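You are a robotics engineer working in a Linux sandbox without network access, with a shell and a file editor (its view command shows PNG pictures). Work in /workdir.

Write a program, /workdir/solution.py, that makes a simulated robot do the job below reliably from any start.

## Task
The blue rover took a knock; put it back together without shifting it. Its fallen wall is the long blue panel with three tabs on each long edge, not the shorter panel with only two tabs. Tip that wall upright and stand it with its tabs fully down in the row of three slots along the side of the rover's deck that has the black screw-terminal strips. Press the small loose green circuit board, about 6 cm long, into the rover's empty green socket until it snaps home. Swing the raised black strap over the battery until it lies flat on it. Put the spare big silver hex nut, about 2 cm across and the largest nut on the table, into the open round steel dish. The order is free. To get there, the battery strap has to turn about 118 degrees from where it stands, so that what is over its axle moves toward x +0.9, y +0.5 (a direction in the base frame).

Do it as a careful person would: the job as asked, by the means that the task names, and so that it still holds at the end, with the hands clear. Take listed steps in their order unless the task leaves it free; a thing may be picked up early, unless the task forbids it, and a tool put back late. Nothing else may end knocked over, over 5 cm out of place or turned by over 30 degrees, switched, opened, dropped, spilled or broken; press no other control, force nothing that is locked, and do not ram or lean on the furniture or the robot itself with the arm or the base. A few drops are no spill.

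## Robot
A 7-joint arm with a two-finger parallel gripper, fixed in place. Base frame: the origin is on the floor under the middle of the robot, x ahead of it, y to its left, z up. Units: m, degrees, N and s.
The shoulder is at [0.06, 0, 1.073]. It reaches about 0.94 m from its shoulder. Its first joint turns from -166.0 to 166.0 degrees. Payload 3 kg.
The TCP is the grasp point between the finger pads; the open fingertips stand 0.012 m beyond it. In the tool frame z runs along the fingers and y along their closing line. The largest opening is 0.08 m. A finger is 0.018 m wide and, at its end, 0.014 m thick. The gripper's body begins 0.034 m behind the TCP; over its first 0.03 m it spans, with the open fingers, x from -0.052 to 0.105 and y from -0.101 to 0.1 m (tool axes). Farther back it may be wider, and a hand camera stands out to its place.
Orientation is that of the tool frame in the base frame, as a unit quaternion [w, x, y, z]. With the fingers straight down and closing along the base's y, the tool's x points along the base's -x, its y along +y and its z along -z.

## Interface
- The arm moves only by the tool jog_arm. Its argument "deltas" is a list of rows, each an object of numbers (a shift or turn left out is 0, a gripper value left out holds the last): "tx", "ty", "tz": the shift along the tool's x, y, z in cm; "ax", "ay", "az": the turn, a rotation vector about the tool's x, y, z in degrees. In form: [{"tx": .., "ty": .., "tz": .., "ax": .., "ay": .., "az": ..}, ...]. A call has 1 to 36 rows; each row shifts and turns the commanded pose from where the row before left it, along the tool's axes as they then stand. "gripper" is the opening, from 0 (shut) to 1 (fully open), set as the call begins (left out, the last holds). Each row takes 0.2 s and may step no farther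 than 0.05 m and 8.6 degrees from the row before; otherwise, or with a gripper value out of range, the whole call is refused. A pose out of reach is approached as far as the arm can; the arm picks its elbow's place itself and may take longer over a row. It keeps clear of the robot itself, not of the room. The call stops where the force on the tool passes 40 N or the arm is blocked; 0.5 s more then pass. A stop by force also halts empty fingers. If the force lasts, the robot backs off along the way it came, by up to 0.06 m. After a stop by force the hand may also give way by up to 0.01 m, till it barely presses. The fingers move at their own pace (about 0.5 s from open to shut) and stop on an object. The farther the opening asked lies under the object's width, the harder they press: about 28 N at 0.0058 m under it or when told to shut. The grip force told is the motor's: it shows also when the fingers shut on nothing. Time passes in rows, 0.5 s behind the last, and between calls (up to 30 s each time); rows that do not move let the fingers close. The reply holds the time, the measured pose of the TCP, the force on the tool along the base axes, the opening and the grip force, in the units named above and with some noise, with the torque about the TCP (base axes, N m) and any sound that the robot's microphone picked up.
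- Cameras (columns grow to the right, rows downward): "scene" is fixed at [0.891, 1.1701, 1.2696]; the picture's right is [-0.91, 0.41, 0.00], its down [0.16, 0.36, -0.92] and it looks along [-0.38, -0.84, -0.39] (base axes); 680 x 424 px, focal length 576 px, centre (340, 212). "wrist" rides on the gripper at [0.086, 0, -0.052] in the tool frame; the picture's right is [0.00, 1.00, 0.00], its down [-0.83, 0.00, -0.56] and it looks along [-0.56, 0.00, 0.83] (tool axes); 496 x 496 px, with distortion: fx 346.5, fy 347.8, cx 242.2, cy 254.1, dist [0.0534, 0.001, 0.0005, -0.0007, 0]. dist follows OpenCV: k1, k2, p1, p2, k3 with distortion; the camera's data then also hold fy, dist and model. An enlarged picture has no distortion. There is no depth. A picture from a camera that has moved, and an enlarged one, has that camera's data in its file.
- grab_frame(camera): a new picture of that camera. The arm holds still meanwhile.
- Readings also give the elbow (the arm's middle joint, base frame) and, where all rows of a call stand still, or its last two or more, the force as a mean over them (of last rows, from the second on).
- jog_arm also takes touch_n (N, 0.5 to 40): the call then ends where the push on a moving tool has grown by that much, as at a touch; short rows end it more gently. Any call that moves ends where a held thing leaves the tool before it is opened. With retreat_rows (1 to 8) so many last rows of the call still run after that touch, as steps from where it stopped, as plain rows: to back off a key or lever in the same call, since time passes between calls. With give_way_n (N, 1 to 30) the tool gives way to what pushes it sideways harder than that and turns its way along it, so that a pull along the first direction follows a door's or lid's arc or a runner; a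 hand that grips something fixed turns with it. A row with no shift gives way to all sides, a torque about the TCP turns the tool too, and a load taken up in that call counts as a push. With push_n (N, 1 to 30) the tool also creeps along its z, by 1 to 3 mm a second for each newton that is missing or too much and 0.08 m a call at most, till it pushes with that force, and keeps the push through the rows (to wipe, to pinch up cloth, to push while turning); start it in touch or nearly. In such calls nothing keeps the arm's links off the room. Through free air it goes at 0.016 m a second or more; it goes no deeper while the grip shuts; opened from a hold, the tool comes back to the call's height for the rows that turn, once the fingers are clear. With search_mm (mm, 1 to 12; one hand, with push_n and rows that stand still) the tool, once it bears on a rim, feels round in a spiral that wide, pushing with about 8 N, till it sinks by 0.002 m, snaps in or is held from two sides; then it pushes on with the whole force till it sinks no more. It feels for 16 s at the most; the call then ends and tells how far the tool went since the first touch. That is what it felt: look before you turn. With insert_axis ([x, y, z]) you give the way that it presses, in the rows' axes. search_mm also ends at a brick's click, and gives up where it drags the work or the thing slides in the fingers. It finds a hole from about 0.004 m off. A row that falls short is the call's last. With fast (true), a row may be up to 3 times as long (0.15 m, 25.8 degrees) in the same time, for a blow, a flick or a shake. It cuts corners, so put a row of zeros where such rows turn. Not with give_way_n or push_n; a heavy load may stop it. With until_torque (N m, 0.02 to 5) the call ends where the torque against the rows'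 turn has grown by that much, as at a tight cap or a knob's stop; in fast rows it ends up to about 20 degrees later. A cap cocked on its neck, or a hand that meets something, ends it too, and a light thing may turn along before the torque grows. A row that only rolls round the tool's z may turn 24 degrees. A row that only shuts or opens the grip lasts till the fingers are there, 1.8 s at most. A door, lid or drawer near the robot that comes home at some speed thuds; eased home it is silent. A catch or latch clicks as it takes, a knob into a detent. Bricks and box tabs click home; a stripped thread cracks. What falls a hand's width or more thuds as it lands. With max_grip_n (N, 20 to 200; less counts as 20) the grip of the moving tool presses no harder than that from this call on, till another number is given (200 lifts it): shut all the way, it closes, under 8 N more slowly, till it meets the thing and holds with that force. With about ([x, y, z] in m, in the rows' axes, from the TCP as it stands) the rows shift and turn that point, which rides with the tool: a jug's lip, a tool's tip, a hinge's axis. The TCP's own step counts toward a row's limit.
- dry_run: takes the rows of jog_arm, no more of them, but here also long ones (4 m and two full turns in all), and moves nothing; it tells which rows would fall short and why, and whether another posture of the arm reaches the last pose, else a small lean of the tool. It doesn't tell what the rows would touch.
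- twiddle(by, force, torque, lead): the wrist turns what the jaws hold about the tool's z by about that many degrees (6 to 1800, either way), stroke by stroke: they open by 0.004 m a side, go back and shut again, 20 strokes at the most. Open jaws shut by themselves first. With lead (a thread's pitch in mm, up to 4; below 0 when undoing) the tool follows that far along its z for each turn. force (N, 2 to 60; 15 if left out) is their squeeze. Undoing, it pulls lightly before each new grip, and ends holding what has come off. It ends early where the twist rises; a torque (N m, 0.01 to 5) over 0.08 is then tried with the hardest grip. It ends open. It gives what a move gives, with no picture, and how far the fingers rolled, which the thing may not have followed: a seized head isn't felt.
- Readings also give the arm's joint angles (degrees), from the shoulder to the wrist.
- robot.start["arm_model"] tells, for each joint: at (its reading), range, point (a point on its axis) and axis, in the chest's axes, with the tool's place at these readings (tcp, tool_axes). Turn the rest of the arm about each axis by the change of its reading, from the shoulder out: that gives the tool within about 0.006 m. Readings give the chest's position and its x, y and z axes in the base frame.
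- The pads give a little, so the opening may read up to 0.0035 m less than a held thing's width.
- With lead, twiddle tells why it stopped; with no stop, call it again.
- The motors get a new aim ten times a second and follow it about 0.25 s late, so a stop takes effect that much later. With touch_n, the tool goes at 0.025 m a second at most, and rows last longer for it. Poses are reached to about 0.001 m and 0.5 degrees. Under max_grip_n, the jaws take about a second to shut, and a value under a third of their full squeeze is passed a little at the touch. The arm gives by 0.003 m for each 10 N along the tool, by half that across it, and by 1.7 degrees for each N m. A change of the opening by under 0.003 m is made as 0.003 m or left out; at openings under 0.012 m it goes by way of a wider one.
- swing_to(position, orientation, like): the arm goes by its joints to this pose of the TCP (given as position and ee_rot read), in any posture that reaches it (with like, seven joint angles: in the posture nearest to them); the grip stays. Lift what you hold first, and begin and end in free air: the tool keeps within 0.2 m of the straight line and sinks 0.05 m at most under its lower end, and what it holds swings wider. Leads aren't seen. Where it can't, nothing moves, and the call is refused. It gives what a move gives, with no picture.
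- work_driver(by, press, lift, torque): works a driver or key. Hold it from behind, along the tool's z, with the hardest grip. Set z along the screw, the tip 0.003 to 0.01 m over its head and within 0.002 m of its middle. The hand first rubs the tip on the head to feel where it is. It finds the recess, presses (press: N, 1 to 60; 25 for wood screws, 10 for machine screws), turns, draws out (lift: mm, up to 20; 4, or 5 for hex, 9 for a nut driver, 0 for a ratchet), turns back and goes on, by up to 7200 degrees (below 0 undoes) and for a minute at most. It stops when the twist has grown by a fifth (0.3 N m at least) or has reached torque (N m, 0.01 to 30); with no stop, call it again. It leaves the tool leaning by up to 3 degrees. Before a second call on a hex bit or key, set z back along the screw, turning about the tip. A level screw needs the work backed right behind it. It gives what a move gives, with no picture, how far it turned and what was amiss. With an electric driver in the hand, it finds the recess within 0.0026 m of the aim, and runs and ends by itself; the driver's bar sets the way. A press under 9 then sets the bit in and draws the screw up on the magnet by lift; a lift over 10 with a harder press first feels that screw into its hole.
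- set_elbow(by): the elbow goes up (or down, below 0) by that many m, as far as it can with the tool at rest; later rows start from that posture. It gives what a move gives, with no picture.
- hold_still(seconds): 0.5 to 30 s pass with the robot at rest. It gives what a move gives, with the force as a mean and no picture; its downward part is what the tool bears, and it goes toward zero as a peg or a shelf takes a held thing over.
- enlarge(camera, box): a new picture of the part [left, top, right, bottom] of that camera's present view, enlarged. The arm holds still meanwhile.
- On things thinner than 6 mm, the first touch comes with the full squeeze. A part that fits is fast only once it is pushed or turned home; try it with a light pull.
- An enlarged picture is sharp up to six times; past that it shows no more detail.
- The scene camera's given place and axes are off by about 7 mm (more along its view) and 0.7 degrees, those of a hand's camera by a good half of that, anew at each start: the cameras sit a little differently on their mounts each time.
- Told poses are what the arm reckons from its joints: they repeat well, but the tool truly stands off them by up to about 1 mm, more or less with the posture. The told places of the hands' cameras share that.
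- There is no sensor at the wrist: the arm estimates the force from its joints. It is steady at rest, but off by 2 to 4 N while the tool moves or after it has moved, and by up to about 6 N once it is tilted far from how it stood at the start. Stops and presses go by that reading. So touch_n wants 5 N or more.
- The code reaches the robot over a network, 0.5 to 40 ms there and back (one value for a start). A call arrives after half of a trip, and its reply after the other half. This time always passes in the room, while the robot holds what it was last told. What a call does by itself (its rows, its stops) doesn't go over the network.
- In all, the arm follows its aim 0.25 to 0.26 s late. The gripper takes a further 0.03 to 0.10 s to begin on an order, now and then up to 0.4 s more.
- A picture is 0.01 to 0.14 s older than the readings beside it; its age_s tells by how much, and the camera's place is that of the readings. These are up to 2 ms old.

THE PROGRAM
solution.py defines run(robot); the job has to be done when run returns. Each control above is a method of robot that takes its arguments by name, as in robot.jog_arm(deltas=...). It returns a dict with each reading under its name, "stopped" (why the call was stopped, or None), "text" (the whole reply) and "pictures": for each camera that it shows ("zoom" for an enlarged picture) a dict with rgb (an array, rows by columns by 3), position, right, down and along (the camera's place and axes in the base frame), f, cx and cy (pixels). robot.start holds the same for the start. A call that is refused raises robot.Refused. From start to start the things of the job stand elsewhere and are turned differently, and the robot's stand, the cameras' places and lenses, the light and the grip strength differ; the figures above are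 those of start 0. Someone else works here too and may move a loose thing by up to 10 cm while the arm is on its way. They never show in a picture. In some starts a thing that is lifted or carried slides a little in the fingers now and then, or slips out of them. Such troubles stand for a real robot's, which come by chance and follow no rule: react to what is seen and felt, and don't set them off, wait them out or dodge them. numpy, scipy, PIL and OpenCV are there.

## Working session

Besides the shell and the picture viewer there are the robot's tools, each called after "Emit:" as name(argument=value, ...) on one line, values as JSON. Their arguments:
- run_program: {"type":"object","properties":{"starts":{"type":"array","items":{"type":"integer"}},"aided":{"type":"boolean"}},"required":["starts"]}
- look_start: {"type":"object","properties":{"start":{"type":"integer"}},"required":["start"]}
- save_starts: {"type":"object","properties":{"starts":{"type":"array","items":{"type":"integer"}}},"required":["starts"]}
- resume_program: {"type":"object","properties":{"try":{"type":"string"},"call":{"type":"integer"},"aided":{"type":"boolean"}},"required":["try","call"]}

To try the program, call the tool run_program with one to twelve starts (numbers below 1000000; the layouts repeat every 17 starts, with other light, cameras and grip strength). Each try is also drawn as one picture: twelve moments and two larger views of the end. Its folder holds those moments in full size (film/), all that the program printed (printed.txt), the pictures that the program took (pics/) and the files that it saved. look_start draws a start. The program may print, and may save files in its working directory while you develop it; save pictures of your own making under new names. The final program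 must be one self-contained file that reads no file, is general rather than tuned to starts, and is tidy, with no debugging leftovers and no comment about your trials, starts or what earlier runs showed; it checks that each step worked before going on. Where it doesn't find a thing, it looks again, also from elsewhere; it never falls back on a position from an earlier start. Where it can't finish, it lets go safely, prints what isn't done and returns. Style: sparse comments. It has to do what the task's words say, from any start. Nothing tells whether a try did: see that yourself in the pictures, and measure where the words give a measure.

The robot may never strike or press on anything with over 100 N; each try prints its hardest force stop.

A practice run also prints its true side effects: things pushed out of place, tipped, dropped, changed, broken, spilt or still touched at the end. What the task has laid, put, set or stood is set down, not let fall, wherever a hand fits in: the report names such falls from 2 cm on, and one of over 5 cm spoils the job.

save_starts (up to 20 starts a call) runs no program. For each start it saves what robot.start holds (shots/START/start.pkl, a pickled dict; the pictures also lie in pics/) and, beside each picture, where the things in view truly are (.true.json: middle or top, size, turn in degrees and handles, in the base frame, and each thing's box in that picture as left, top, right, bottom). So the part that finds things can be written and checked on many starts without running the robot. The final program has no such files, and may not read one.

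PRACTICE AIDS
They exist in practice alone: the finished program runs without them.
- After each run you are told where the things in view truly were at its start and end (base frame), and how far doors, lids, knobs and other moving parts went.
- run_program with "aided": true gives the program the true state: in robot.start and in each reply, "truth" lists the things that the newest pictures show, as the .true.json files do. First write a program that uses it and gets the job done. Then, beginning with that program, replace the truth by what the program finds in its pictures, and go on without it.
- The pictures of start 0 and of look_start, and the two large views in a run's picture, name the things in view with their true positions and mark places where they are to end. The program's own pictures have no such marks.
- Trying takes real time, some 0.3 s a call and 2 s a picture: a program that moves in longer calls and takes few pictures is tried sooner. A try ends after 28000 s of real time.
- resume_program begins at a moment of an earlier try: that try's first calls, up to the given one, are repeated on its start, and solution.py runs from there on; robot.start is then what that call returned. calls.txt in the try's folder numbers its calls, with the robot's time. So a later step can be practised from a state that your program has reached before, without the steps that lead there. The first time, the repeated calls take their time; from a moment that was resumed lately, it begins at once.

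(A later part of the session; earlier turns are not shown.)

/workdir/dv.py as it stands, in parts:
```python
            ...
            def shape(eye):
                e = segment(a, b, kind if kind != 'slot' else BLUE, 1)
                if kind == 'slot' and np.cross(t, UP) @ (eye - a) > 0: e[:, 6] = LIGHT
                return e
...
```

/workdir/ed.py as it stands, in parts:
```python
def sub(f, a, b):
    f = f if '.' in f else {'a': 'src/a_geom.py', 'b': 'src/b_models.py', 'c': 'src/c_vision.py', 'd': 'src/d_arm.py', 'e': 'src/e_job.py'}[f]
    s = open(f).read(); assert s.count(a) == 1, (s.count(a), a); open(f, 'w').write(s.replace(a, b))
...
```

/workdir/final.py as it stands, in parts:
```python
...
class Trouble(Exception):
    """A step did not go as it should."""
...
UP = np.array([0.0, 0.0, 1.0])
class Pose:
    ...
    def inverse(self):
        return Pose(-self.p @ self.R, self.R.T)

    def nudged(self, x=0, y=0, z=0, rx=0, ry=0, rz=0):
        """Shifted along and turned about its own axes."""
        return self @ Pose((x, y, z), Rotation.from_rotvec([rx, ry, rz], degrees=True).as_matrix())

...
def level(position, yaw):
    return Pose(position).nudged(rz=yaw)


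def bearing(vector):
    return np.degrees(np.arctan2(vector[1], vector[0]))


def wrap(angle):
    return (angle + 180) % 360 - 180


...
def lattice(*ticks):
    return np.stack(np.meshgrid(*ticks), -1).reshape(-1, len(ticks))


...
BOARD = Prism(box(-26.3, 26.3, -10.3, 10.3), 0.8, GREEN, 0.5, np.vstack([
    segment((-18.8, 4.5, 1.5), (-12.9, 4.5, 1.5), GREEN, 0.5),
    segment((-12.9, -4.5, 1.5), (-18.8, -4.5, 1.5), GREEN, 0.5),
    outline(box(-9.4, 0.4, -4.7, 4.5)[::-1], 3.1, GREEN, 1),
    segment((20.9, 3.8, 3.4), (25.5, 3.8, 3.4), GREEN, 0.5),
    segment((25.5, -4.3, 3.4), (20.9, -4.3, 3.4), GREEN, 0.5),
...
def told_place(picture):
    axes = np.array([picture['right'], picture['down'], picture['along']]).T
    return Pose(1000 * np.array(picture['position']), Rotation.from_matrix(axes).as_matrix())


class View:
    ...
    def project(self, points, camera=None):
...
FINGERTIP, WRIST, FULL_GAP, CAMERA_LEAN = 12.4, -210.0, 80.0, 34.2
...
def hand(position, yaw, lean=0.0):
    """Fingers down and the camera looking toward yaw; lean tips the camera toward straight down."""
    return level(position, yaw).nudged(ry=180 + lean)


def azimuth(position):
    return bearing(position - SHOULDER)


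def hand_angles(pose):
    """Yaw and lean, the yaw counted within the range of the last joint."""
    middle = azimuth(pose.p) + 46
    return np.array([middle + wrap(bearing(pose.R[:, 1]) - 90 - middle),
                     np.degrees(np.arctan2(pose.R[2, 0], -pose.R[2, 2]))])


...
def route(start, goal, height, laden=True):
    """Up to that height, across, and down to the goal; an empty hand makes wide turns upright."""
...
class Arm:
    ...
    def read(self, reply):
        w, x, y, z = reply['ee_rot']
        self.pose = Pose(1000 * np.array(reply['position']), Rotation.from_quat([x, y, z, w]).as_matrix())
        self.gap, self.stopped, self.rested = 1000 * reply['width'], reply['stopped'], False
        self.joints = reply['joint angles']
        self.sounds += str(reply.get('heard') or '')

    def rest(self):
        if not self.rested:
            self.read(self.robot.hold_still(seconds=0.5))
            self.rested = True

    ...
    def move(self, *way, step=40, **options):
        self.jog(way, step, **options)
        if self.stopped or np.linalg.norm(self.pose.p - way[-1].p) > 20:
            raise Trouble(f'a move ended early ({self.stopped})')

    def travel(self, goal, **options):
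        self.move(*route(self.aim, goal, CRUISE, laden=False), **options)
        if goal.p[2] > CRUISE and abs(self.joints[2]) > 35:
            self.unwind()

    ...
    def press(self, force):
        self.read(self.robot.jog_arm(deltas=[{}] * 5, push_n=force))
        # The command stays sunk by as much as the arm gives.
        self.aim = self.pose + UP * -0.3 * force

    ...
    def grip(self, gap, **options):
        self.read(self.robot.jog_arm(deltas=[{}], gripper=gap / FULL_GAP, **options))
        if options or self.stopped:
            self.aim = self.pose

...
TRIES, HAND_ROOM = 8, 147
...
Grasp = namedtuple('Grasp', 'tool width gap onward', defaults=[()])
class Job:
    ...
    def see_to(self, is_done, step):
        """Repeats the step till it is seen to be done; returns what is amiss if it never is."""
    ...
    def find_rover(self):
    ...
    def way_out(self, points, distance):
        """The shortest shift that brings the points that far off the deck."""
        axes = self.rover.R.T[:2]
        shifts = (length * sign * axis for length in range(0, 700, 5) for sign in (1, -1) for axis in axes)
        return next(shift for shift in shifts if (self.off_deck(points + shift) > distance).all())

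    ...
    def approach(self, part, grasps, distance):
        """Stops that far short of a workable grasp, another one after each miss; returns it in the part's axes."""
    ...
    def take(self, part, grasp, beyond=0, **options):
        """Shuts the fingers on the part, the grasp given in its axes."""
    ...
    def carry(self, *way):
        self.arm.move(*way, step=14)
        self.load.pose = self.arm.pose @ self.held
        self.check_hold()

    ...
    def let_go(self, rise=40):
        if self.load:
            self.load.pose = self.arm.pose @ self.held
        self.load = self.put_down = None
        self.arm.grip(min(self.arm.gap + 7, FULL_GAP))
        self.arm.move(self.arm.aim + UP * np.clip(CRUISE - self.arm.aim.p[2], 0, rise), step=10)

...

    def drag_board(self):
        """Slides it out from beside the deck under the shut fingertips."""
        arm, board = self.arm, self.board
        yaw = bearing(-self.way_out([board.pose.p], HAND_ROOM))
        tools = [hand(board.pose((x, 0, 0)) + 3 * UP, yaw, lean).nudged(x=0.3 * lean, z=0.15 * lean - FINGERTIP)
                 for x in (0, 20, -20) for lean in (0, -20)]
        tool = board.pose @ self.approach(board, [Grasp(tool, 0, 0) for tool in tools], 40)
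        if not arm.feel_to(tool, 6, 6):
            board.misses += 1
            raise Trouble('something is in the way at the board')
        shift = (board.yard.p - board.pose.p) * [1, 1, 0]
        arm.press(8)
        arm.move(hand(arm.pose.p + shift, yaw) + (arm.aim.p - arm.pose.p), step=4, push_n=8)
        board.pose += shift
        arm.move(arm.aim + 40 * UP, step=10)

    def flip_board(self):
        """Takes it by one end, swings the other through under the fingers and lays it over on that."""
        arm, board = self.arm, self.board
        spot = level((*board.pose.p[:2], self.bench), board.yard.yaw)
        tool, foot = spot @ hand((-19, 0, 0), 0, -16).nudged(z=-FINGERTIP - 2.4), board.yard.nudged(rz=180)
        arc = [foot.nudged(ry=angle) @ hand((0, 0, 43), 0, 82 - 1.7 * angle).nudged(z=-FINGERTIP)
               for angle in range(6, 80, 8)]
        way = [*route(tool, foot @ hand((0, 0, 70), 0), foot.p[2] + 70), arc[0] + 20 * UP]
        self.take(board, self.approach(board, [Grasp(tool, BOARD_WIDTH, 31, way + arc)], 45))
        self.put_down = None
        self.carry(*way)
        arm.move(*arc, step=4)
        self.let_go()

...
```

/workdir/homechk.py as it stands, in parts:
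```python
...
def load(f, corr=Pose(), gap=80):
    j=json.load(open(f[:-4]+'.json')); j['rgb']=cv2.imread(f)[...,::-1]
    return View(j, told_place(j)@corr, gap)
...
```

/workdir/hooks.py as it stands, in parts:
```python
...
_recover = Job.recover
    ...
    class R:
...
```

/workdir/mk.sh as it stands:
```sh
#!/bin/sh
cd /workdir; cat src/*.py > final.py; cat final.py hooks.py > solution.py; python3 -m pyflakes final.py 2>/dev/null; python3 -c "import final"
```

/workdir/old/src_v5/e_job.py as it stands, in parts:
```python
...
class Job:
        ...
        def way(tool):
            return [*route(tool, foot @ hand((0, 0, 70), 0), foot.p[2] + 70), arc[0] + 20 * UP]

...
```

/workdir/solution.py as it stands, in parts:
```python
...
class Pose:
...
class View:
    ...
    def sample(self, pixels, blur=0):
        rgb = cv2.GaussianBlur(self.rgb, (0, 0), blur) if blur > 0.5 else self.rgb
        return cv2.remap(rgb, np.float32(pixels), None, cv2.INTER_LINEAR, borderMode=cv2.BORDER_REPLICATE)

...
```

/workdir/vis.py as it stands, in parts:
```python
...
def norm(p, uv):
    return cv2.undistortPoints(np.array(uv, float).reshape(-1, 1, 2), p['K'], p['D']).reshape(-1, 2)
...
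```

Emit:
resume_program(try="057_start310", call=117)

```text
start 310: the program ran to its end; ended at 176 s after 11 calls; force stops 0; side effects: none; picture: runs/061_start310/film.png
truly, at the start (base frame, m): slotted wall panel middle [0.269, 0.447, 0.746], turned -60.0 degrees; far deck slots top [0.508, 0.211, 0.812], turned 120.0 degrees; rover chassis middle [0.574, 0.358, 0.805], turned 120.0 degrees; battery strap middle [0.61, 0.198, 0.88], turned to 120.0 degrees (shut -3.0, open 170.0); nut middle [0.403, 0.544, 0.744], turned 135.0 degrees; steel parts dish middle [0.324, 0.622, 0.752], turned 137.0 degrees; motor nut middle [0.573, 0.17, 0.827], turned 120.0 degrees; motor nut middle [0.595, 0.183, 0.827], turned 120.0 degrees; motor nut middle [0.587, 0.143, 0.827], turned 120.0 degrees; rover battery middle [0.636, 0.236, 0.839], turned 120.0 degrees; motor nut middle [0.611, 0.155, 0.827], turned 120.0 degrees; drive wheel middle [0.555, 0.142, 0.778], turned to 0.0 degrees (shut 0.0, open 360.0); timber stand middle [0.63, 0.251, 0.776], turned 120.0 degrees; controller module middle [0.446, 0.474, 0.742], turned 135.0 degrees; motor nut middle [0.708, 0.245, 0.827], turned 120.0 degrees; motor nut middle [0.724, 0.218, 0.827], turned 120.0 degrees
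truly, at the end (base frame, m): slotted wall panel middle [0.269, 0.447, 0.746], turned -60.0 degrees; far deck slots top [0.508, 0.211, 0.812], turned 120.0 degrees; rover chassis middle [0.574, 0.358, 0.805], turned 120.0 degrees; battery strap middle [0.651, 0.222, 0.852], turned to -0.4 degrees (shut -3.0, open 170.0); nut middle [0.324, 0.622, 0.751], turned 135.0 degrees; steel parts dish middle [0.324, 0.622, 0.752], turned 137.0 degrees; controller module middle [0.51, 0.434, 0.742], turned 135.0 degrees; wire offcut middle [0.557, 0.715, 0.741], turned 100.0 degrees; mandrel card middle [0.713, 0.511, 0.742], turned 136.0 degrees; cordless glue gun middle [0.719, 0.605, 0.754], turned 96.0 degrees; nail brush middle [0.297, 0.735, 0.757], turned -155.0 degrees; glue gun trigger middle [0.717, 0.601, 0.755], slid to -0.0 (shut 0.0, open 0.008); glue gun switch middle [0.716, 0.624, 0.773], slid to 0.0 (shut 0.0, open 0.008); cutting bit card middle [0.735, 0.468, 0.743], turned 136.0 degrees; timber stand middle [0.63, 0.251, 0.776], turned 120.0 degrees; alcohol pad tin middle [0.184, 0.651, 0.749], turned 135.0 degrees
truly, parts that move: battery strap turns from -3 (shut) to 170 (open) degrees: 120 at the start, -0.4 to 120 on the way, -0.4 at the end; drive wheel turns from 0 (shut) to 360 (open) degrees: 0 at the start, 0 to 0 on the way, 0 at the end; glue gun trigger slides from 0 (shut) to 8 (open) mm: -0 at the start, -0 to -0 on the way, -0 at the end; glue gun switch slides from 0 (shut) to 8 (open) mm: 0 at the start, 0 to 0 on the way, 0 at the end
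[493.4 451.4 755.7] [2.1, -5.6, 6.0] None
[487.5 460.  754.5] [2.6, -6.4, 7.1] None
[483.5 468.1 754.3] [2.2, -5.8, 4.4] None
[477.7 476.3 754.3] [1.9, -5.4, 5.2] None
[474.2 484.3 754.4] [3.8, -8.1, 9.3] None
[468.9 493.1 754.5] [3.0, -5.1, 3.2] None
[463.9 501.4 754.4] [3.2, -7.8, 8.2] None
[459.1 510.1 754.4] [6.0, -7.0, 7.1] None
```

```bash
cd /workdir; cat ed.py; python3 - <<'EOF'
import re
s=open('src/e_job.py').read()
a=s.index('    def drag_board(self):'); b=s.index('    def flip_board(self):')
new='''    def drag_board(self):
        """Slides it away from beside the deck, pinched by its edges or else under the shut fingertips."""
        arm, board, grasps = self.arm, self.board, []
        facing = level(board.pose.p, bearing(-self.way_out([board.pose.p], HAND_ROOM)))
        xs, ys, _ = facing.inverse()(board.pose(BOARD.edges[:, :3])).T
        for x, lean in lattice(np.linspace(0, xs.min() + 5, 4), (0, -20)):
            span = ys[abs(xs - x) < 9]
            tool = facing @ hand((x, (span.min() + span.max()) / 2, 0), 0, lean).nudged(x=0.4 * lean, z=-FINGERTIP)
            grasps += [Grasp(tool, (8, 57), np.ptp(span) + 10), Grasp(tool + 4 * UP, 0, 0)]
        self.take(board, self.approach(board, grasps, 40), 7)
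        self.put_down, shift = None, (board.yard.p - board.pose.p) * [1, 1, 0]
        if board.width:
            self.carry(arm.aim + 2 * UP)
        else:
            arm.press(8)
        arm.move(arm.aim + shift * min(1, 65 / np.linalg.norm(shift)), step=4)
        self.let_go()

'''
open('src/e_job.py','w').write(s[:a]+new+s[b:])
EOF
cat > h_bd.py <<'EOF'
import os
TRIES = 24
_carry = Job.carry
_done = []
_rng = np.random.default_rng(int.from_bytes(os.urandom(4), 'little'))
def _carry2(self, *way):
    y0, y1 = (self.rover.inverse()(p.p)[1] for p in (self.arm.aim, way[-1]))
    if self.load is self.board and y0 > 215 and y1 < 100 and len(_done) < NDROP:
        _done.append(1)
        y, turn = _rng.uniform(180, 215), _rng.choice([0, 0, 25, -45, 70, 90])
        arm = self.arm
        top = max(p.p[2] for p in way)
        p = arm.aim.p + (way[-1].p - arm.aim.p) * (y0 - y) / (y0 - y1); p[2] = top
        arm.move(*route(arm.aim, hand(p, hand_angles(arm.aim)[0] + turn), top), step=14)
        arm.grip(arm.gap + 5); arm.grip(0)
        print(f'\nDROP {self.rover.inverse()(p)[:2].round()} turn {turn}:', end=' ')
        self.board.pose = arm.pose @ self.held
        raise Trouble('forced drop')
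    _carry(self, *way)
Job.carry = _carry2
def _tag(name):
    f = getattr(Job, name)
    def g(self, *a):
        o = self.rover.inverse() @ self.board.pose
        print(f'{name[:4]}({o.p[0]:.0f},{o.p[1]:.0f},{o.p[2]+85:.0f} y{o.yaw:.0f}{" up" if o.R[2,2] < 0 else ""})', end=' ')
        return f(self, *a)
    setattr(Job, name, g)
for _n in ('drag_board', 'fetch_board', 'flip_board', 'lay_board'): _tag(_n)
_take = Job.take
def _take2(self, part, grasp, *a, **k):
    if a == (7,): print(f'[{"pinch" if part.width else "press"} lean{hand_angles(self.arm.aim)[1]:.0f}]', end=' ')
    _take(self, part, grasp, *a, **k)
Job.take = _take2
def _recover3(self):
    import sys
    m = str(sys.exc_info()[1])
    if 'forced' not in m: print('T:' + m.replace('something is ', '').replace('a move ended early (stopped in row', '(')[:28], end='; ')
    _recover(self)
Job.recover = _recover3
def run(robot):
    job = Job(robot); job.find_rover()
    job.see_to(job.nut_is_in_dish, job.stow_nut)
    print('\nRESULT', job.see_to(lambda: job.board_snapped, job.seat_board))
NDROP = 3
EOF
./mk.sh; cat final.py hooks.py h_bd.py > solution.py; python3 -c "
import final as f, numpy as np
print(f.lattice(np.linspace(0,-21,4),(0,-20)))"
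```

```text
def sub(f, a, b):
    f = f if '.' in f else {'a': 'src/a_geom.py', 'b': 'src/b_models.py', 'c': 'src/c_vision.py', 'd': 'src/d_arm.py', 'e': 'src/e_job.py'}[f]
    s = open(f).read(); assert s.count(a) == 1, (s.count(a), a); open(f, 'w').write(s.replace(a, b))
def between(f, a, b, new):
    f = f if '.' in f else {'a': 'src/a_geom.py', 'b': 'src/b_models.py', 'c': 'src/c_vision.py', 'd': 'src/d_arm.py', 'e': 'src/e_job.py'}[f]
    s = open(f).read(); i = s.index(a); j = s.index(b, i) if b else len(s); open(f, 'w').write(s[:i] + new + s[j:])
[[  0.   0.]
 [ -7.   0.]
 [-14.   0.]
 [-21.   0.]
 [  0. -20.]
 [ -7. -20.]
 [-14. -20.]
 [-21. -20.]]
```

Emit:
run_program(starts=[310,306,303,305])

```text
start 310: the program ran to its end; ended at 364 s after 287 calls; force stops 0; side effects: module was dropped, not set down; picture: runs/062_start310/film.png
truly, at the start (base frame, m): slotted wall panel middle [0.269, 0.447, 0.746], turned -60.0 degrees; far deck slots top [0.508, 0.211, 0.812], turned 120.0 degrees; rover chassis middle [0.574, 0.358, 0.805], turned 120.0 degrees; battery strap middle [0.61, 0.198, 0.88], turned to 120.0 degrees (shut -3.0, open 170.0); nut middle [0.403, 0.544, 0.744], turned 135.0 degrees; steel parts dish middle [0.324, 0.622, 0.752], turned 137.0 degrees; motor nut middle [0.573, 0.17, 0.827], turned 120.0 degrees; motor nut middle [0.595, 0.183, 0.827], turned 120.0 degrees; motor nut middle [0.587, 0.143, 0.827], turned 120.0 degrees; rover battery middle [0.636, 0.236, 0.839], turned 120.0 degrees; motor nut middle [0.611, 0.155, 0.827], turned 120.0 degrees; drive wheel middle [0.555, 0.142, 0.778], turned to 0.0 degrees (shut 0.0, open 360.0); timber stand middle [0.63, 0.251, 0.776], turned 120.0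 degrees; controller module middle [0.446, 0.474, 0.742], turned 135.0 degrees; motor nut middle [0.708, 0.245, 0.827], turned 120.0 degrees; motor nut middle [0.724, 0.218, 0.827], turned 120.0 degrees
truly, at the end (base frame, m): slotted wall panel middle [0.269, 0.447, 0.746], turned -60.0 degrees; far deck slots top [0.508, 0.211, 0.812], turned 120.0 degrees; rover chassis middle [0.574, 0.358, 0.805], turned 120.0 degrees; battery strap middle [0.61, 0.199, 0.88], turned to 120.2 degrees (shut -3.0, open 170.0); nut middle [0.323, 0.621, 0.751], turned 135.0 degrees; steel parts dish middle [0.324, 0.622, 0.752], turned 137.0 degrees; controller module middle [0.64, 0.341, 0.849], turned 120.0 degrees; reverse switch middle [0.588, 0.319, 0.837], slid to 0.0 (shut 0.0, open 0.003); caster nut middle [0.601, 0.354, 0.827], turned 120.0 degrees; light switch middle [0.585, 0.317, 0.837], slid to 0.0 (shut 0.0, open 0.003); test button middle [0.577, 0.333, 0.835], slid to -0.0 (shut 0.0, open 0.001); caster nut middle [0.553, 0.326, 0.827], turned 120.0 degrees; rover battery middle [0.636, 0.236, 0.839], turned 120.0 degrees; motor nut middle [0.732, 0.258, 0.827], turned 120.0 degrees; timber stand middle [0.63, 0.251, 0.776], turned 120.0 degrees; motor nut middle [0.595, 0.183, 0.827], turned 120.0 degrees
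truly, parts that move: battery strap turns from -3 (shut) to 170 (open) degrees: 120 at the start, 120 to 120.2 on the way, 120.2 at the end; drive wheel turns from 0 (shut) to 360 (open) degrees: 0 at the start, 0 to 0 on the way, 0 at the end; test button slides from 0 (shut) to 1 (open) mm: -0 at the start, -0 to -0 on the way, -0 at the end; brass wool slides from 0 (shut) to 11 (open) mm: -0 at the start, -0 to -0 on the way, -0 at the end; work lamp switch slides from 0 (shut) to 8 (open) mm: 8 at the start, 8 to 8 on the way, 8 at the end; reverse switch slides from 0 (shut) to 3 (open) mm: 0 at the start, 0 to 0 on the way, 0 at the end; light switch slides from 0 (shut) to 3 (open) mm: 0 at the start, 0 to 0 on the way, 0 at the end; glue gun trigger slides from 0 (shut) to 8 (open) mm: -0 at the start, -0 to -0 on the way, -0 at the end
lay_(79,259,1 y-75) 
DROP [101. 211.] turn 90: drag(102,211,1 y15) [pinch lean-0] lay_(83,274,1 y14) T:( 22: the held thing left th; drag(103,226,1 y70) [pinch lean-0] lay_(80,283,1 y91) T:( 15: the held thing left th; lay_(97,243,1 y105) 
RESULT None

start 306: the program ran to its end; ended at 526 s after 657 calls; force stops 0; side effects: none; picture: runs/062_start306/film.png
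truly, at the start (base frame, m): slotted wall panel middle [0.269, 0.518, 0.746], turned -60.0 degrees; far deck slots top [0.508, 0.282, 0.812], turned 120.0 degrees; rover chassis middle [0.574, 0.429, 0.805], turned 120.0 degrees; battery strap middle [0.61, 0.269, 0.88], turned to 120.0 degrees (shut -3.0, open 170.0); nut middle [0.403, 0.615, 0.744], turned 135.0 degrees; steel parts dish middle [0.322, 0.7, 0.752], turned -138.0 degrees; work lamp switch middle [0.113, 0.585, 0.774], slid to 0.008 (shut 0.0, open 0.008); work lamp plug middle [-0.002, 0.712, 0.782], turned 135.0 degrees; work lamp cord middle [0.077, 0.701, 0.754]; alcohol pad tin middle [0.184, 0.721, 0.749], turned 135.0 degrees
truly, at the end (base frame, m): slotted wall panel middle [0.269, 0.518, 0.746], turned -60.0 degrees; far deck slots top [0.508, 0.282, 0.812], turned 120.0 degrees; rover chassis middle [0.574, 0.429, 0.805], turned 120.0 degrees; battery strap middle [0.61, 0.269, 0.88], turned to 120.0 degrees (shut -3.0, open 170.0); nut middle [0.323, 0.698, 0.751], turned 135.0 degrees; steel parts dish middle [0.322, 0.7, 0.752], turned -138.0 degrees; test button middle [0.577, 0.404, 0.835], slid to -0.0 (shut 0.0, open 0.001); caster nut middle [0.601, 0.425, 0.827], turned 120.0 degrees; caster nut middle [0.553, 0.397, 0.827], turned 120.0 degrees; rover battery middle [0.636, 0.307, 0.839], turned 120.0 degrees; timber stand middle [0.63, 0.321, 0.776], turned 120.0 degrees; controller module middle [0.508, 0.498, 0.742], turned -173.0 degrees; drive wheel middle [0.764, 0.33, 0.778], turned to 0.0 degrees (shut 0.0, open 360.0); cutting bit card middle [0.735, 0.538, 0.743], turned 136.0 degrees; zip bag middle [0.777, 0.49, 0.742], its own corners [[0.822, 0.506, 0.74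], [0.789, 0.536, 0.74], [0.732, 0.473, 0.74], [0.763, 0.444, 0.74]], 100% lying open; mandrel card middle [0.713, 0.582, 0.742], turned 136.0 degrees
truly, parts that move: battery strap turns from -3 (shut) to 170 (open) degrees: 120 at the start, 120 to 120 on the way, 120 at the end; work lamp switch slides from 0 (shut) to 8 (open) mm: 8 at the start, 8 to 8 on the way, 8 at the end; drive wheel turns from 0 (shut) to 360 (open) degrees: 0 at the start, 0 to 0 on the way, 0 at the end; test button slides from 0 (shut) to 1 (open) mm: -0 at the start, -0 to -0 on the way, -0 at the end; brass wool slides from 0 (shut) to 11 (open) mm: -0 at the start, -0 to -0 on the way, -0 at the end; reverse switch slides from 0 (shut) to 3 (open) mm: 0 at the start, 0 to 0 on the way, 0 at the end; light switch slides from 0 (shut) to 3 (open) mm: 0 at the start, 0 to 0 on the way, 0 at the end; glue gun trigger slides from 0 (shut) to 8 (open) mm: -0 at the start, -0 to -0 on the way, -0 at the end
lay_(76,258,1 y-75) 
DROP [114. 182.] turn 0: drag(107,186,1 y-23) T:there is no way to the board; drag(108,186,1 y-23) T:there is no way to the board; drag(107,186,1 y-23) T:there is no way to the board; drag(107,185,1 y-23) T:there is no way to the board; drag(107,186,1 y-23) T:there is no way to the board; drag(108,187,1 y-23) T:there is no way to the board; drag(107,186,1 y-23) T:there is no way to the board; drag(107,186,1 y-23) T:there is no way to the board; drag(107,186,1 y-23) T:there is no way to the board; drag(108,186,1 y-23) T:there is no way to the board; drag(107,186,1 y-23) T:there is no way to the board; drag(107,186,1 y-23) T:there is no way to the board; drag(107,186,1 y-23) T:there is no way to the board; drag(108,186,1 y-23) T:there is no way to the board; drag(107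,186,1 y-23) T:there is no way to the board; drag(107,186,1 y-23) T:there is no way to the board; drag(108,186,1 y-23) T:there is no way to the board; drag(107,186,1 y-23) T:there is no way to the board; drag(107,186,1 y-23) T:there is no way to the board; drag(107,186,1 y-23) T:there is no way to the board; drag(107,187,1 y-23) T:there is no way to the board; drag(107,186,1 y-23) T:there is no way to the board; drag(107,186,1 y-23) T:there is no way to the board; 
RESULT there is no way to the board

start 303: the program ran to its end; ended at 597 s after 703 calls; force stops 0; side effects: module was dropped, not set down; picture: runs/062_start303/film.png
truly, at the start (base frame, m): slotted wall panel middle [0.198, 0.518, 0.746], turned -60.0 degrees; rover chassis middle [0.504, 0.429, 0.805], turned 120.0 degrees; battery strap middle [0.54, 0.269, 0.88], turned to 120.0 degrees (shut -3.0, open 170.0); nut middle [0.332, 0.615, 0.744], turned 135.0 degrees; steel parts dish middle [0.332, 0.728, 0.752], turned 135.0 degrees; balance board middle [0.59, 0.032, 0.744], turned 135.0 degrees; balance board lead middle [0.624, 0.003, 0.746]; balance wire middle [0.622, 0.156, 0.798]; balance wire middle [0.625, 0.157, 0.799]; start button middle [0.704, 0.013, 0.788], slid to -0.0 (shut 0.0, open 0.002); balance wire middle [0.627, 0.158, 0.798]; balance wire middle [0.63, 0.16, 0.798]; charger mode switch middle [0.733, -0.016, 0.789], slid to 0.0 (shut 0.0, open 0.01); battery power lead middle [0.666, 0.16, 0.799]; battery return lead middle [0.675, 0.166, 0.796]; battery charger middle [0.721, -0.035, 0.762], turned 135.0 degrees
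truly, at the end (base frame, m): slotted wall panel middle [0.198, 0.518, 0.746], turned -60.0 degrees; far deck slots top [0.438, 0.282, 0.812], turned 120.0 degrees; rover chassis middle [0.504, 0.429, 0.805], turned 120.0 degrees; battery strap middle [0.54, 0.269, 0.88], turned to 120.0 degrees (shut -3.0, open 170.0); nut middle [0.335, 0.727, 0.751], turned 135.0 degrees; steel parts dish middle [0.336, 0.729, 0.752], turned 135.0 degrees; test button middle [0.506, 0.404, 0.835], slid to -0.0 (shut 0.0, open 0.001); caster nut middle [0.53, 0.425, 0.827], turned 120.0 degrees; caster nut middle [0.482, 0.397, 0.827], turned 120.0 degrees; rover battery middle [0.565, 0.307, 0.839], turned 120.0 degrees; timber stand middle [0.559, 0.321, 0.776], turned 120.0 degrees; controller module middle [0.444, 0.494, 0.742], turned 116.0 degrees; drive wheel middle [0.693, 0.33, 0.778], turned to 0.0 degrees (shut 0.0, open 360.0); zip bag middle [0.706, 0.49, 0.742], its own corners [[0.751, 0.506, 0.74], [0.718, 0.536, 0.74], [0.661, 0.473, 0.74], [0.693, 0.444, 0.74]], 100% lying open; cutting bit card middle [0.664, 0.538, 0.743], turned 136.0 degrees; mandrel card middle [0.642, 0.582, 0.742], turned 136.0 degrees
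truly, parts that move: battery strap turns from -3 (shut) to 170 (open) degrees: 120 at the start, 120 to 120 on the way, 120 at the end; start button slides from 0 (shut) to 2 (open) mm: -0 at the start, -0 to -0 on the way, -0 at the end; charger mode switch slides from 0 (shut) to 10 (open) mm: 0 at the start, 0 to 0 on the way, 0 at the end; drive wheel turns from 0 (shut) to 360 (open) degrees: 0 at the start, 0 to 0 on the way, 0 at the end; test button slides from 0 (shut) to 1 (open) mm: -0 at the start, -0 to -0 on the way, -0 at the end; brass wool slides from 0 (shut) to 11 (open) mm: -0 at the start, -0 to -0 on the way, -0 at the end; work lamp switch slides from 0 (shut) to 8 (open) mm: 8 at the start, 8 to 8 on the way, 8 at the end; glue gun switch slides from 0 (shut) to 8 (open) mm: 0 at the start, 0 to 0 on the way, 0 at the end
lay_(76,257,1 y-75) 
DROP [106. 196.] turn 0: drag(104,198,1 y-76) [pinch lean-0] lay_(75,254,1 y-97) T:( 11: the held thing left th; lay_(75,254,1 y-94) 
DROP [111. 180.] turn 0: drag(111,181,2 y-95) T:there is no way to the board; drag(111,181,3 y-94) T:there is no way to the board; drag(111,180,2 y-95) T:there is no way to the board; drag(111,181,3 y-95) T:there is no way to the board; drag(111,180,2 y-95) T:there is no way to the board; drag(111,180,2 y-94) T:there is no way to the board; drag(111,180,2 y-94) T:there is no way to the board; drag(111,180,2 y-94) T:there is no way to the board; drag(111,181,2 y-94) T:there is no way to the board; drag(111,180,1 y-95) T:there is no way to the board; drag(111,181,3 y-94) T:there is no way to the board; drag(111,180,1 y-94) T:there is no way to the board; drag(111,181,1 y-95) T:there is no way to the board; drag(111,180,2 y-94) T:there is no way to the board; drag(111,180,1 y-94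) T:there is no way to the board; drag(111,181,2 y-94) T:there is no way to the board; drag(111,180,2 y-94) T:there is no way to the board; drag(111,181,2 y-95) T:there is no way to the board; drag(111,180,1 y-94) T:there is no way to the board; drag(112,180,2 y-94) T:there is no way to the board; 
RESULT there is no way to the board

start 305: the program ran to its end; ended at 521 s after 670 calls; force stops 0; side effects: none; picture: runs/062_start305/film.png
truly, at the start (base frame, m): slotted wall panel middle [0.198, 0.518, 0.746], turned -60.0 degrees; far deck slots top [0.438, 0.282, 0.812], turned 120.0 degrees; rover chassis middle [0.504, 0.429, 0.805], turned 120.0 degrees; battery strap middle [0.54, 0.269, 0.88], turned to 120.0 degrees (shut -3.0, open 170.0); nut middle [0.332, 0.615, 0.744], turned 135.0 degrees; steel parts dish middle [0.332, 0.728, 0.752], turned 135.0 degrees; controller module middle [0.375, 0.544, 0.742], turned 135.0 degrees; motor nut middle [0.524, 0.254, 0.827], turned 120.0 degrees; rover battery middle [0.565, 0.307, 0.839], turned 120.0 degrees
truly, at the end (base frame, m): slotted wall panel middle [0.198, 0.518, 0.746], turned -60.0 degrees; rover chassis middle [0.504, 0.429, 0.805], turned 120.0 degrees; battery strap middle [0.54, 0.269, 0.88], turned to 120.0 degrees (shut -3.0, open 170.0); nut middle [0.328, 0.73, 0.751], turned 135.0 degrees; steel parts dish middle [0.332, 0.728, 0.752], turned 135.0 degrees; test button middle [0.506, 0.404, 0.835], slid to -0.0 (shut 0.0, open 0.001); caster nut middle [0.53, 0.425, 0.827], turned 120.0 degrees; caster nut middle [0.482, 0.397, 0.827], turned 120.0 degrees; rover battery middle [0.565, 0.307, 0.839], turned 120.0 degrees; timber stand middle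 [0.559, 0.321, 0.776], turned 120.0 degrees; controller module middle [0.438, 0.502, 0.742], turned -139.0 degrees; drive wheel middle [0.693, 0.33, 0.778], turned to 0.0 degrees (shut 0.0, open 360.0); cutting bit card middle [0.664, 0.538, 0.743], turned 136.0 degrees; zip bag middle [0.706, 0.49, 0.742], its own corners [[0.751, 0.506, 0.74], [0.718, 0.536, 0.74], [0.661, 0.473, 0.74], [0.693, 0.444, 0.74]], 100% lying open; mandrel card middle [0.642, 0.582, 0.742], turned 136.0 degrees; machine screw middle [0.745, 0.366, 0.744], turned 140.0 degrees
truly, parts that move: battery strap turns from -3 (shut) to 170 (open) degrees: 120 at the start, 120 to 120 on the way, 120 at the end; drive wheel turns from 0 (shut) to 360 (open) degrees: 0 at the start, 0 to 0 on the way, 0 at the end; test button slides from 0 (shut) to 1 (open) mm: -0 at the start, -0 to -0 on the way, -0 at the end; brass wool slides from 0 (shut) to 11 (open) mm: -0 at the start, -0 to -0 on the way, -0 at the end; work lamp switch slides from 0 (shut) to 8 (open) mm: 8 at the start, 8 to 8 on the way, 8 at the end; glue gun switch slides from 0 (shut) to 8 (open) mm: 0 at the start, 0 to 0 on the way, 0 at the end; reverse switch slides from 0 (shut) to 3 (open) mm: 0 at the start, 0 to 0 on the way, 0 at the end; light switch slides from 0 (shut) to 3 (open) mm: 0 at the start, 0 to 0 on the way, 0 at the end
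lay_(79,259,1 y-75) 
DROP [112. 189.] turn 90: drag(112,190,1 y11) T:there is no way to the board; drag(112,190,1 y11) T:there is no way to the board; drag(112,190,1 y11) T:there is no way to the board; drag(112,190,1 y11) T:there is no way to the board; drag(112,190,1 y11) T:there is no way to the board; drag(112,190,1 y11) T:there is no way to the board; drag(112,190,1 y11) T:there is no way to the board; drag(112,190,1 y11) T:there is no way to the board; drag(112,190,1 y11) T:there is no way to the board; drag(112,189,1 y11) T:there is no way to the board; drag(112,190,1 y11) T:there is no way to the board; drag(112,190,1 y11) T:there is no way to the board; drag(112,189,1 y11) T:there is no way to the board; drag(112,190,1 y11) T:there is no way to the board; drag(112,189,1 y11) T:there is no way to the board; drag(112,190,1 y11) T:there is no way to the board; drag(112,190,1 y11) T:there is no way to the board; drag(112,190,1 y11) T:there is no way to the board; drag(112,190,1 y11) T:there is no way to the board; drag(112,190,1 y11) T:there is no way to the board; drag(112,190,1 y11) T:there is no way to the board; drag(112,190,1 y11) T:there is no way to the board; drag(112,190,1 y11) T:there is no way to the board; 
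RESULT there is no way to the board
```

```bash
cd /workdir; cat > h_prof.py <<'EOF'

def run(robot):
    import pickle
    arm = Arm(robot)
    cam = told_place(robot.start['pictures']['scene'])
    spot = np.array([520, 520, 1030.])
    yaw = bearing(spot - cam.p) - 90
    yaw = min((yaw, yaw + 180), key=lambda y: abs(wrap(y - azimuth(spot) - 46)))
    arm.travel(hand(spot, yaw), gripper=0.3)
    arm.rest()
    pic = robot.grab_frame(camera='scene')['pictures']['scene']
    u, v = View(pic, cam).project([arm.pose((20, 0, -70))])[0]
    z = robot.enlarge(camera='scene', box=[int(u - 110), int(v - 100), int(u + 110), int(v + 100)])['pictures']['zoom']
    pickle.dump((z, arm.pose.p, arm.pose.R), open('prof.pkl', 'wb'))
EOF
cat final.py h_prof.py > solution.py
```

```text
(no output)
```

Emit:
run_program(starts=[0])

```text
start 0: the program ran to its end; ended at 7 s after 4 calls; force stops 0; side effects: none; picture: runs/063_start0/film.png
truly, at the start (base frame, m): slotted wall panel middle [0.269, 0.518, 0.746], turned -60.0 degrees; far deck slots top [0.508, 0.282, 0.812], turned 120.0 degrees; rover chassis middle [0.574, 0.429, 0.805], turned 120.0 degrees; battery strap middle [0.61, 0.269, 0.88], turned to 120.0 degrees (shut -3.0, open 170.0); nut middle [0.403, 0.615, 0.744], turned 135.0 degrees; steel parts dish middle [0.322, 0.7, 0.752], turned -138.0 degrees; work lamp switch middle [0.113, 0.585, 0.774], slid to 0.008 (shut 0.0, open 0.008); work lamp cord middle [0.077, 0.701, 0.754]
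truly, at the end (base frame, m): slotted wall panel middle [0.269, 0.518, 0.746], turned -60.0 degrees; rover chassis middle [0.574, 0.429, 0.805], turned 120.0 degrees; battery strap middle [0.61, 0.269, 0.88], turned to 120.0 degrees (shut -3.0, open 170.0); nut middle [0.403, 0.615, 0.744], turned 135.0 degrees; steel parts dish middle [0.322, 0.7, 0.752], turned -138.0 degrees; caster nut middle [0.553, 0.397, 0.827], turned 120.0 degrees; controller module middle [0.446, 0.544, 0.742], turned 135.0 degrees; rover battery middle [0.636, 0.307, 0.839], turned 120.0 degrees; timber stand middle [0.63, 0.321, 0.776], turned 120.0 degrees; mandrel card middle [0.713, 0.582, 0.742], turned 136.0 degrees; cutting bit card middle [0.735, 0.538, 0.743], turned 136.0 degrees; cordless glue gun middle [0.719, 0.675, 0.754], turned 96.0 degrees; zip bag middle [0.777, 0.49, 0.742], its own corners [[0.822, 0.506, 0.74], [0.789, 0.536, 0.74], [0.732, 0.473, 0.74], [0.763, 0.444, 0.74]], 100% lying open; hook-and-loop roll middle [0.768, 0.613, 0.747], turned 135.0 degrees; wire offcut middle [0.557, 0.786, 0.741], turned 100.0 degrees; drive wheel middle [0.764, 0.33, 0.778], turned to 0.0 degrees (shut 0.0, open 360.0)
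truly, parts that move: battery strap turns from -3 (shut) to 170 (open) degrees: 120 at the start, 120 to 120 on the way, 120 at the end; work lamp switch slides from 0 (shut) to 8 (open) mm: 8 at the start, 8 to 8 on the way, 8 at the end; glue gun switch slides from 0 (shut) to 8 (open) mm: 0 at the start, 0 to 0 on the way, 0 at the end; glue gun trigger slides from 0 (shut) to 8 (open) mm: -0 at the start, -0 to -0 on the way, -0 at the end; drive wheel turns from 0 (shut) to 360 (open) degrees: 0 at the start, 0 to 0 on the way, 0 at the end
```

```bash
cd /workdir; cp old/final_v10.py solution.py; python3 - <<'EOF'
import pickle, cv2, numpy as np, final as f
z,p,R=pickle.load(open('runs/063_start0/prof.pkl','rb'))
tool=f.Pose(p,R); v=f.View(z,f.told_place(z))
xs,zs=np.arange(-90,140,0.25),np.arange(-190,30,0.25)
pts=np.array([[x,0,q] for q in zs for x in xs])
im=v.sample(v.project(tool(pts)).reshape(len(zs),len(xs),2))
im=np.uint8(255*(im/255)**0.7)[...,::-1].copy()
for x in range(-80,140,20):
    c=int((x+90)*4); cv2.line(im,(c,0),(c,im.shape[0]),(0,200,0) if x else (0,0,255),1); cv2.putText(im,str(x),(c+2,14),0,0.5,(0,255,255),1)
for q in range(-180,30,20):
    r=int((q+190)*4); cv2.line(im,(0,r),(im.shape[1],r),(0,200,0) if q else (0,0,255),1); cv2.putText(im,str(q),(2,r-2),0,0.5,(0,255,255),1)
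cv2.imwrite('v/prof.png',im); print(tool.inverse()(v.camera.p))
EOF
```

```text
[   0.78731933 -749.23149302 -240.1       ]
```

View /workdir/v/prof.png

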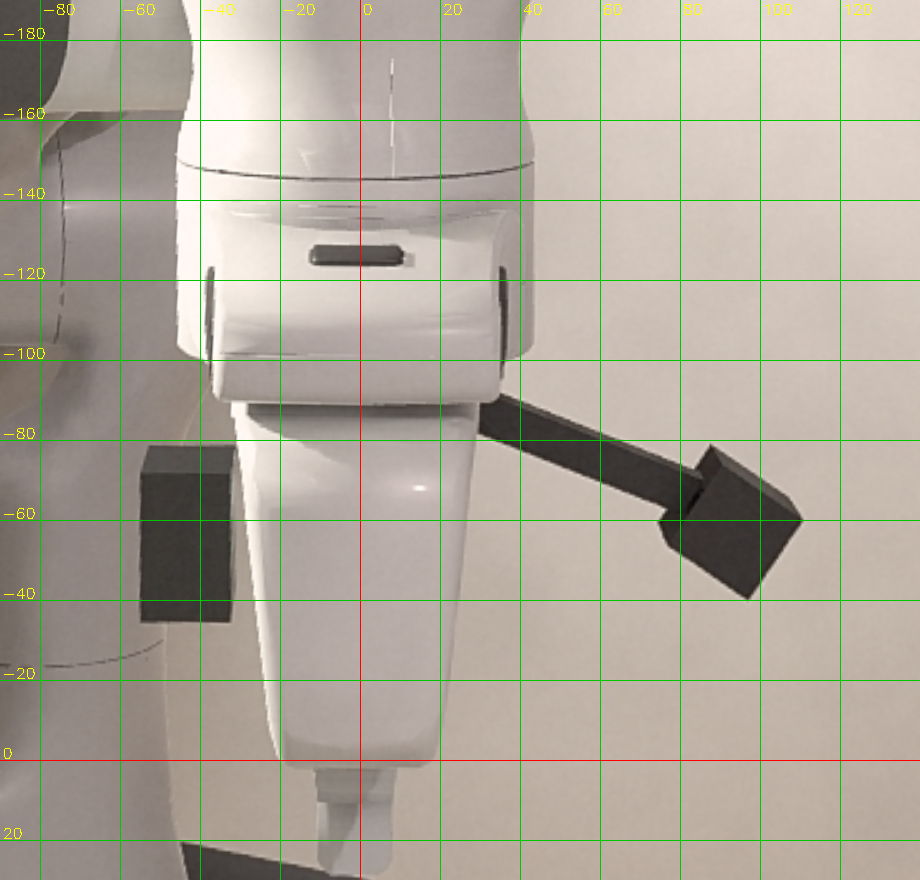

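```bash
cd /workdir; cat dv.py | head -40; grep -n "calibrate\|trace_board\|measure_rover" runs/062_start306/trace.txt | head -12; ls runs/062_start306 | head
```

```text
import sys, glob, pickle, numpy as np, cv2, time
exec(''.join(open(f).read() for f in sorted(glob.glob('/workdir/src/*.py'))))
np.set_printoptions(precision=2, suppress=True, linewidth=170)
def draw(view, shape, pose, im=None, k=2, reach=1.2):
    if im is None: im = cv2.resize((255*(view.rgb/255)**0.75).astype(np.uint8)[..., ::-1], None, fx=k, fy=k, interpolation=cv2.INTER_CUBIC)
    m = view.match(shape, pose, reach)
    if len(m):
        e = misses(view, m, pose)
        for p, q, ok, s in zip(view.project(pose(m[:, :3])), e, m[:, 8], m[:, 7]):
            cv2.circle(im, tuple(np.int32(((p + 0.5) * k - 0.5) * 16)), 16, (0, 255, 0) if ok and abs(q) < max(1, 0.6 * s) else (0, 0, 255), -1, cv2.LINE_AA, 4)
    return im
def sheet(ims, cols, f='v/m.png'):
    ims = list(ims); h = max(i.shape[0] for i in ims); w = max(i.shape[1] for i in ims)
    ims = [np.pad(i, ((0, h - i.shape[0]), (0, w - i.shape[1]), (0, 0))) for i in ims]
    while len(ims) % cols: ims.append(np.zeros_like(ims[0]))
    cv2.imwrite(f, np.vstack([np.hstack(ims[i:i + cols]) for i in range(0, len(ims), cols)]))
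def oldview(f, mount=None, gap=80):
    p = pickle.load(open(f, 'rb')); tool = Pose(p['tcp'] * 1000, p['R'])
    v = View(p, told_place(p) if mount is None else tool @ mount, gap); v.tool = tool; v.name = f.split('/')[-1][:-4]
    return v

def calview(p, gap=80):
    q = dict(p, f=p['K'][0,0], fy=p['K'][1,1], cx=p['K'][0,2]+.5, cy=p['K'][1,2]+.5)
    v = View(q, Pose(p['c']*1000, p['A']), gap); v.name = p['name']; return v
def seg_fit(views, poses, a, b, kind, reach=2.5, free_z=False):
    """refine a level segment: returns new ends"""
    a, b = np.array(a, float), np.array(b, float); t = (b - a) / np.linalg.norm(b - a); n = np.cross(UP, t)
    for rc in (reach, reach / 2, 0.8):
        rows = []
        for v, pose in zip(views, poses):
            def shape(eye):
                e = segment(a, b, kind if kind != 'slot' else BLUE, 1)
                if kind == 'slot' and np.cross(t, UP) @ (eye - a) > 0: e[:, 6] = LIGHT
                return e
            m = v.match(shape, pose, rc); m = m[m[:, 8] > 0]
            if not len(m): continue
            e0 = misses(v, m, pose); e1 = misses(v, m, pose.nudged(*n * .1)); e2 = misses(v, m, pose.nudged(z=.1))
            s = (m[:, :3] - (a + b) / 2) @ t / np.linalg.norm(b - a) * 2
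            rows.append(np.c_[e0, (e1 - e0) * 10, (e1 - e0) * 10 * s, (e2 - e0) * 10] / np.maximum(1, m[:, 7:8] * .3))
        R = np.vstack(rows); x = np.zeros(3)
2:v5 calibrate <[507.74 282.37 825.17] z[0. 0. 1.] yaw30.09> mount [ 88.4  -2.4 -50.3]
31:v17 measure_rover <[ 0.13  0.82 -0.33] z[0. 0. 1.] yaw-0.12>
46:v22 measure_rover <[ 0.23  0.72 -0.28] z[0. 0. 1.] yaw-0.03>
47:v27 trace_board True <[-140.99  -71.68 -107.67] z[-0.01  0.01  1.  ] yaw66.91>
52:v30 measure_rover <[ 0.11  0.49 -0.3 ] z[0. 0. 1.] yaw0.01>
53:v35 trace_board True <[-140.67  -71.78 -108.55] z[-0.02  0.02  1.  ] yaw66.85>
58:v38 measure_rover <[ 0.15  0.2  -0.35] z[0. 0. 1.] yaw0.02>
59:v43 trace_board True <[-140.59  -71.87 -107.68] z[-0.01  0.01  1.  ] yaw66.77>
64:v46 measure_rover <[-0.07  0.68 -0.25] z[0. 0. 1.] yaw-0.11>
65:v51 trace_board True <[-140.78  -71.61 -107.62] z[ 0.   -0.01  1.  ] yaw67.42>
70:v54 measure_rover <[ 0.37  0.74 -0.14] z[0. 0. 1.] yaw-0.06>
71:v59 trace_board True <[-140.73  -71.91 -107.21] z[-0.    0.01  1.  ] yaw66.87>
calls.txt
film
film.png
fits.pk
joints.txt
pics
printed.txt
solution.py
trace.txt
v000.pkl
```

```bash
cd /workdir; python3 - <<'EOF'
import pickle, glob, cv2, numpy as np, final as f
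rover=f.level((507.74,282.37,825.17),30.09)
def load(n):
    d=pickle.load(open(f'runs/062_start306/v{n:03d}.pkl','rb')); v=f.View.__new__(f.View); v.__dict__.update(d); v.rgb=np.float32(d['rgb']); v.camera=f.Pose(*d['camera']); return v
for n in list(range(0,30)):
    v=load(n); print(n, rover.inverse()(v.camera.p).round(), v.rgb.shape, round(v.focal[0]), end=' | ')
v=load(23)
xs,ys=np.arange(-30,290,0.4),np.arange(100,300,0.4)
ims=[]
for n in (23,5):
    v=load(n)
    pts=f.lattice(xs,ys,[0])
    im=v.sample(v.project(rover(pts)).reshape(len(ys),len(xs),2))
    im=np.uint8(255*(im.clip(0,255)/255)**0.7)[...,::-1].copy()
    for x in range(-20,290,20):
        c=int((x+30)*2.5); cv2.line(im,(c,0),(c,8),(0,255,255),1); cv2.putText(im,str(x),(c-8,20),0,0.35,(0,0,255),1)
    for y in range(100,300,20):
        r=int((y-100)*2.5); cv2.line(im,(0,r),(im.shape[1],r),(0,200,0),1); cv2.putText(im,str(y),(2,r-2),0,0.4,(0,0,255),1)
    ims.append(im)
cv2.imwrite('v/m.png',np.vstack(ims))
EOF
```

```text
0 [122. -13. 380.] (496, 496, 3) 346 | 1 [105. 136. 224.] (496, 496, 3) 346 | 2 [-18. -12. 224.] (496, 496, 3) 346 | 3 [134. -12. 261.] (496, 496, 3) 346 | 4 [ 210. -143.  224.] (496, 496, 3) 346 | 5 [135. -11. 341.] (496, 496, 3) 346 | 6 [  4. 317. 304.] (496, 496, 3) 346 | 7 [  4. 317. 304.] (496, 496, 3) 1625 | 8 [  4. 317. 304.] (496, 496, 3) 2068 | 9 [ 51. 453. 306.] (496, 496, 3) 346 | 10 [ 51. 453. 306.] (496, 496, 3) 2056 | 11 [ 14. 276.  24.] (496, 496, 3) 1687 | 12 [-12. 390.  16.] (496, 496, 3) 556 | 13 [ 49. 453. 305.] (496, 496, 3) 346 | 14 [ 49. 453. 305.] (496, 496, 3) 1614 | 15 [ 49. 453. 305.] (496, 496, 3) 2049 | 16 [177. 134. 140.] (496, 496, 3) 346 | 17 [177. 134. 140.] (496, 496, 3) 730 | 18 [ 50. 454. 306.] (496, 496, 3) 346 | 19 [ 50. 454. 306.] (496, 496,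 3) 2070 | 20 [ 52. 343.  33.] (496, 496, 3) 964 | 21 [177. 133. 139.] (496, 496, 3) 346 | 22 [177. 133. 139.] (496, 496, 3) 721 | 23 [114. 182. 266.] (496, 496, 3) 346 | 24 [114. 182. 266.] (496, 496, 3) 1737 | 25 [109. 186. 265.] (496, 496, 3) 2047 | 26 [ 63. 333. 231.] (496, 496, 3) 2049 | 27 [143.  84. 248.] (496, 496, 3) 2047 | 28 [143.  84. 248.] (496, 496, 3) 2047 | 29 [176. 134. 139.] (496, 496, 3) 346 | 
```

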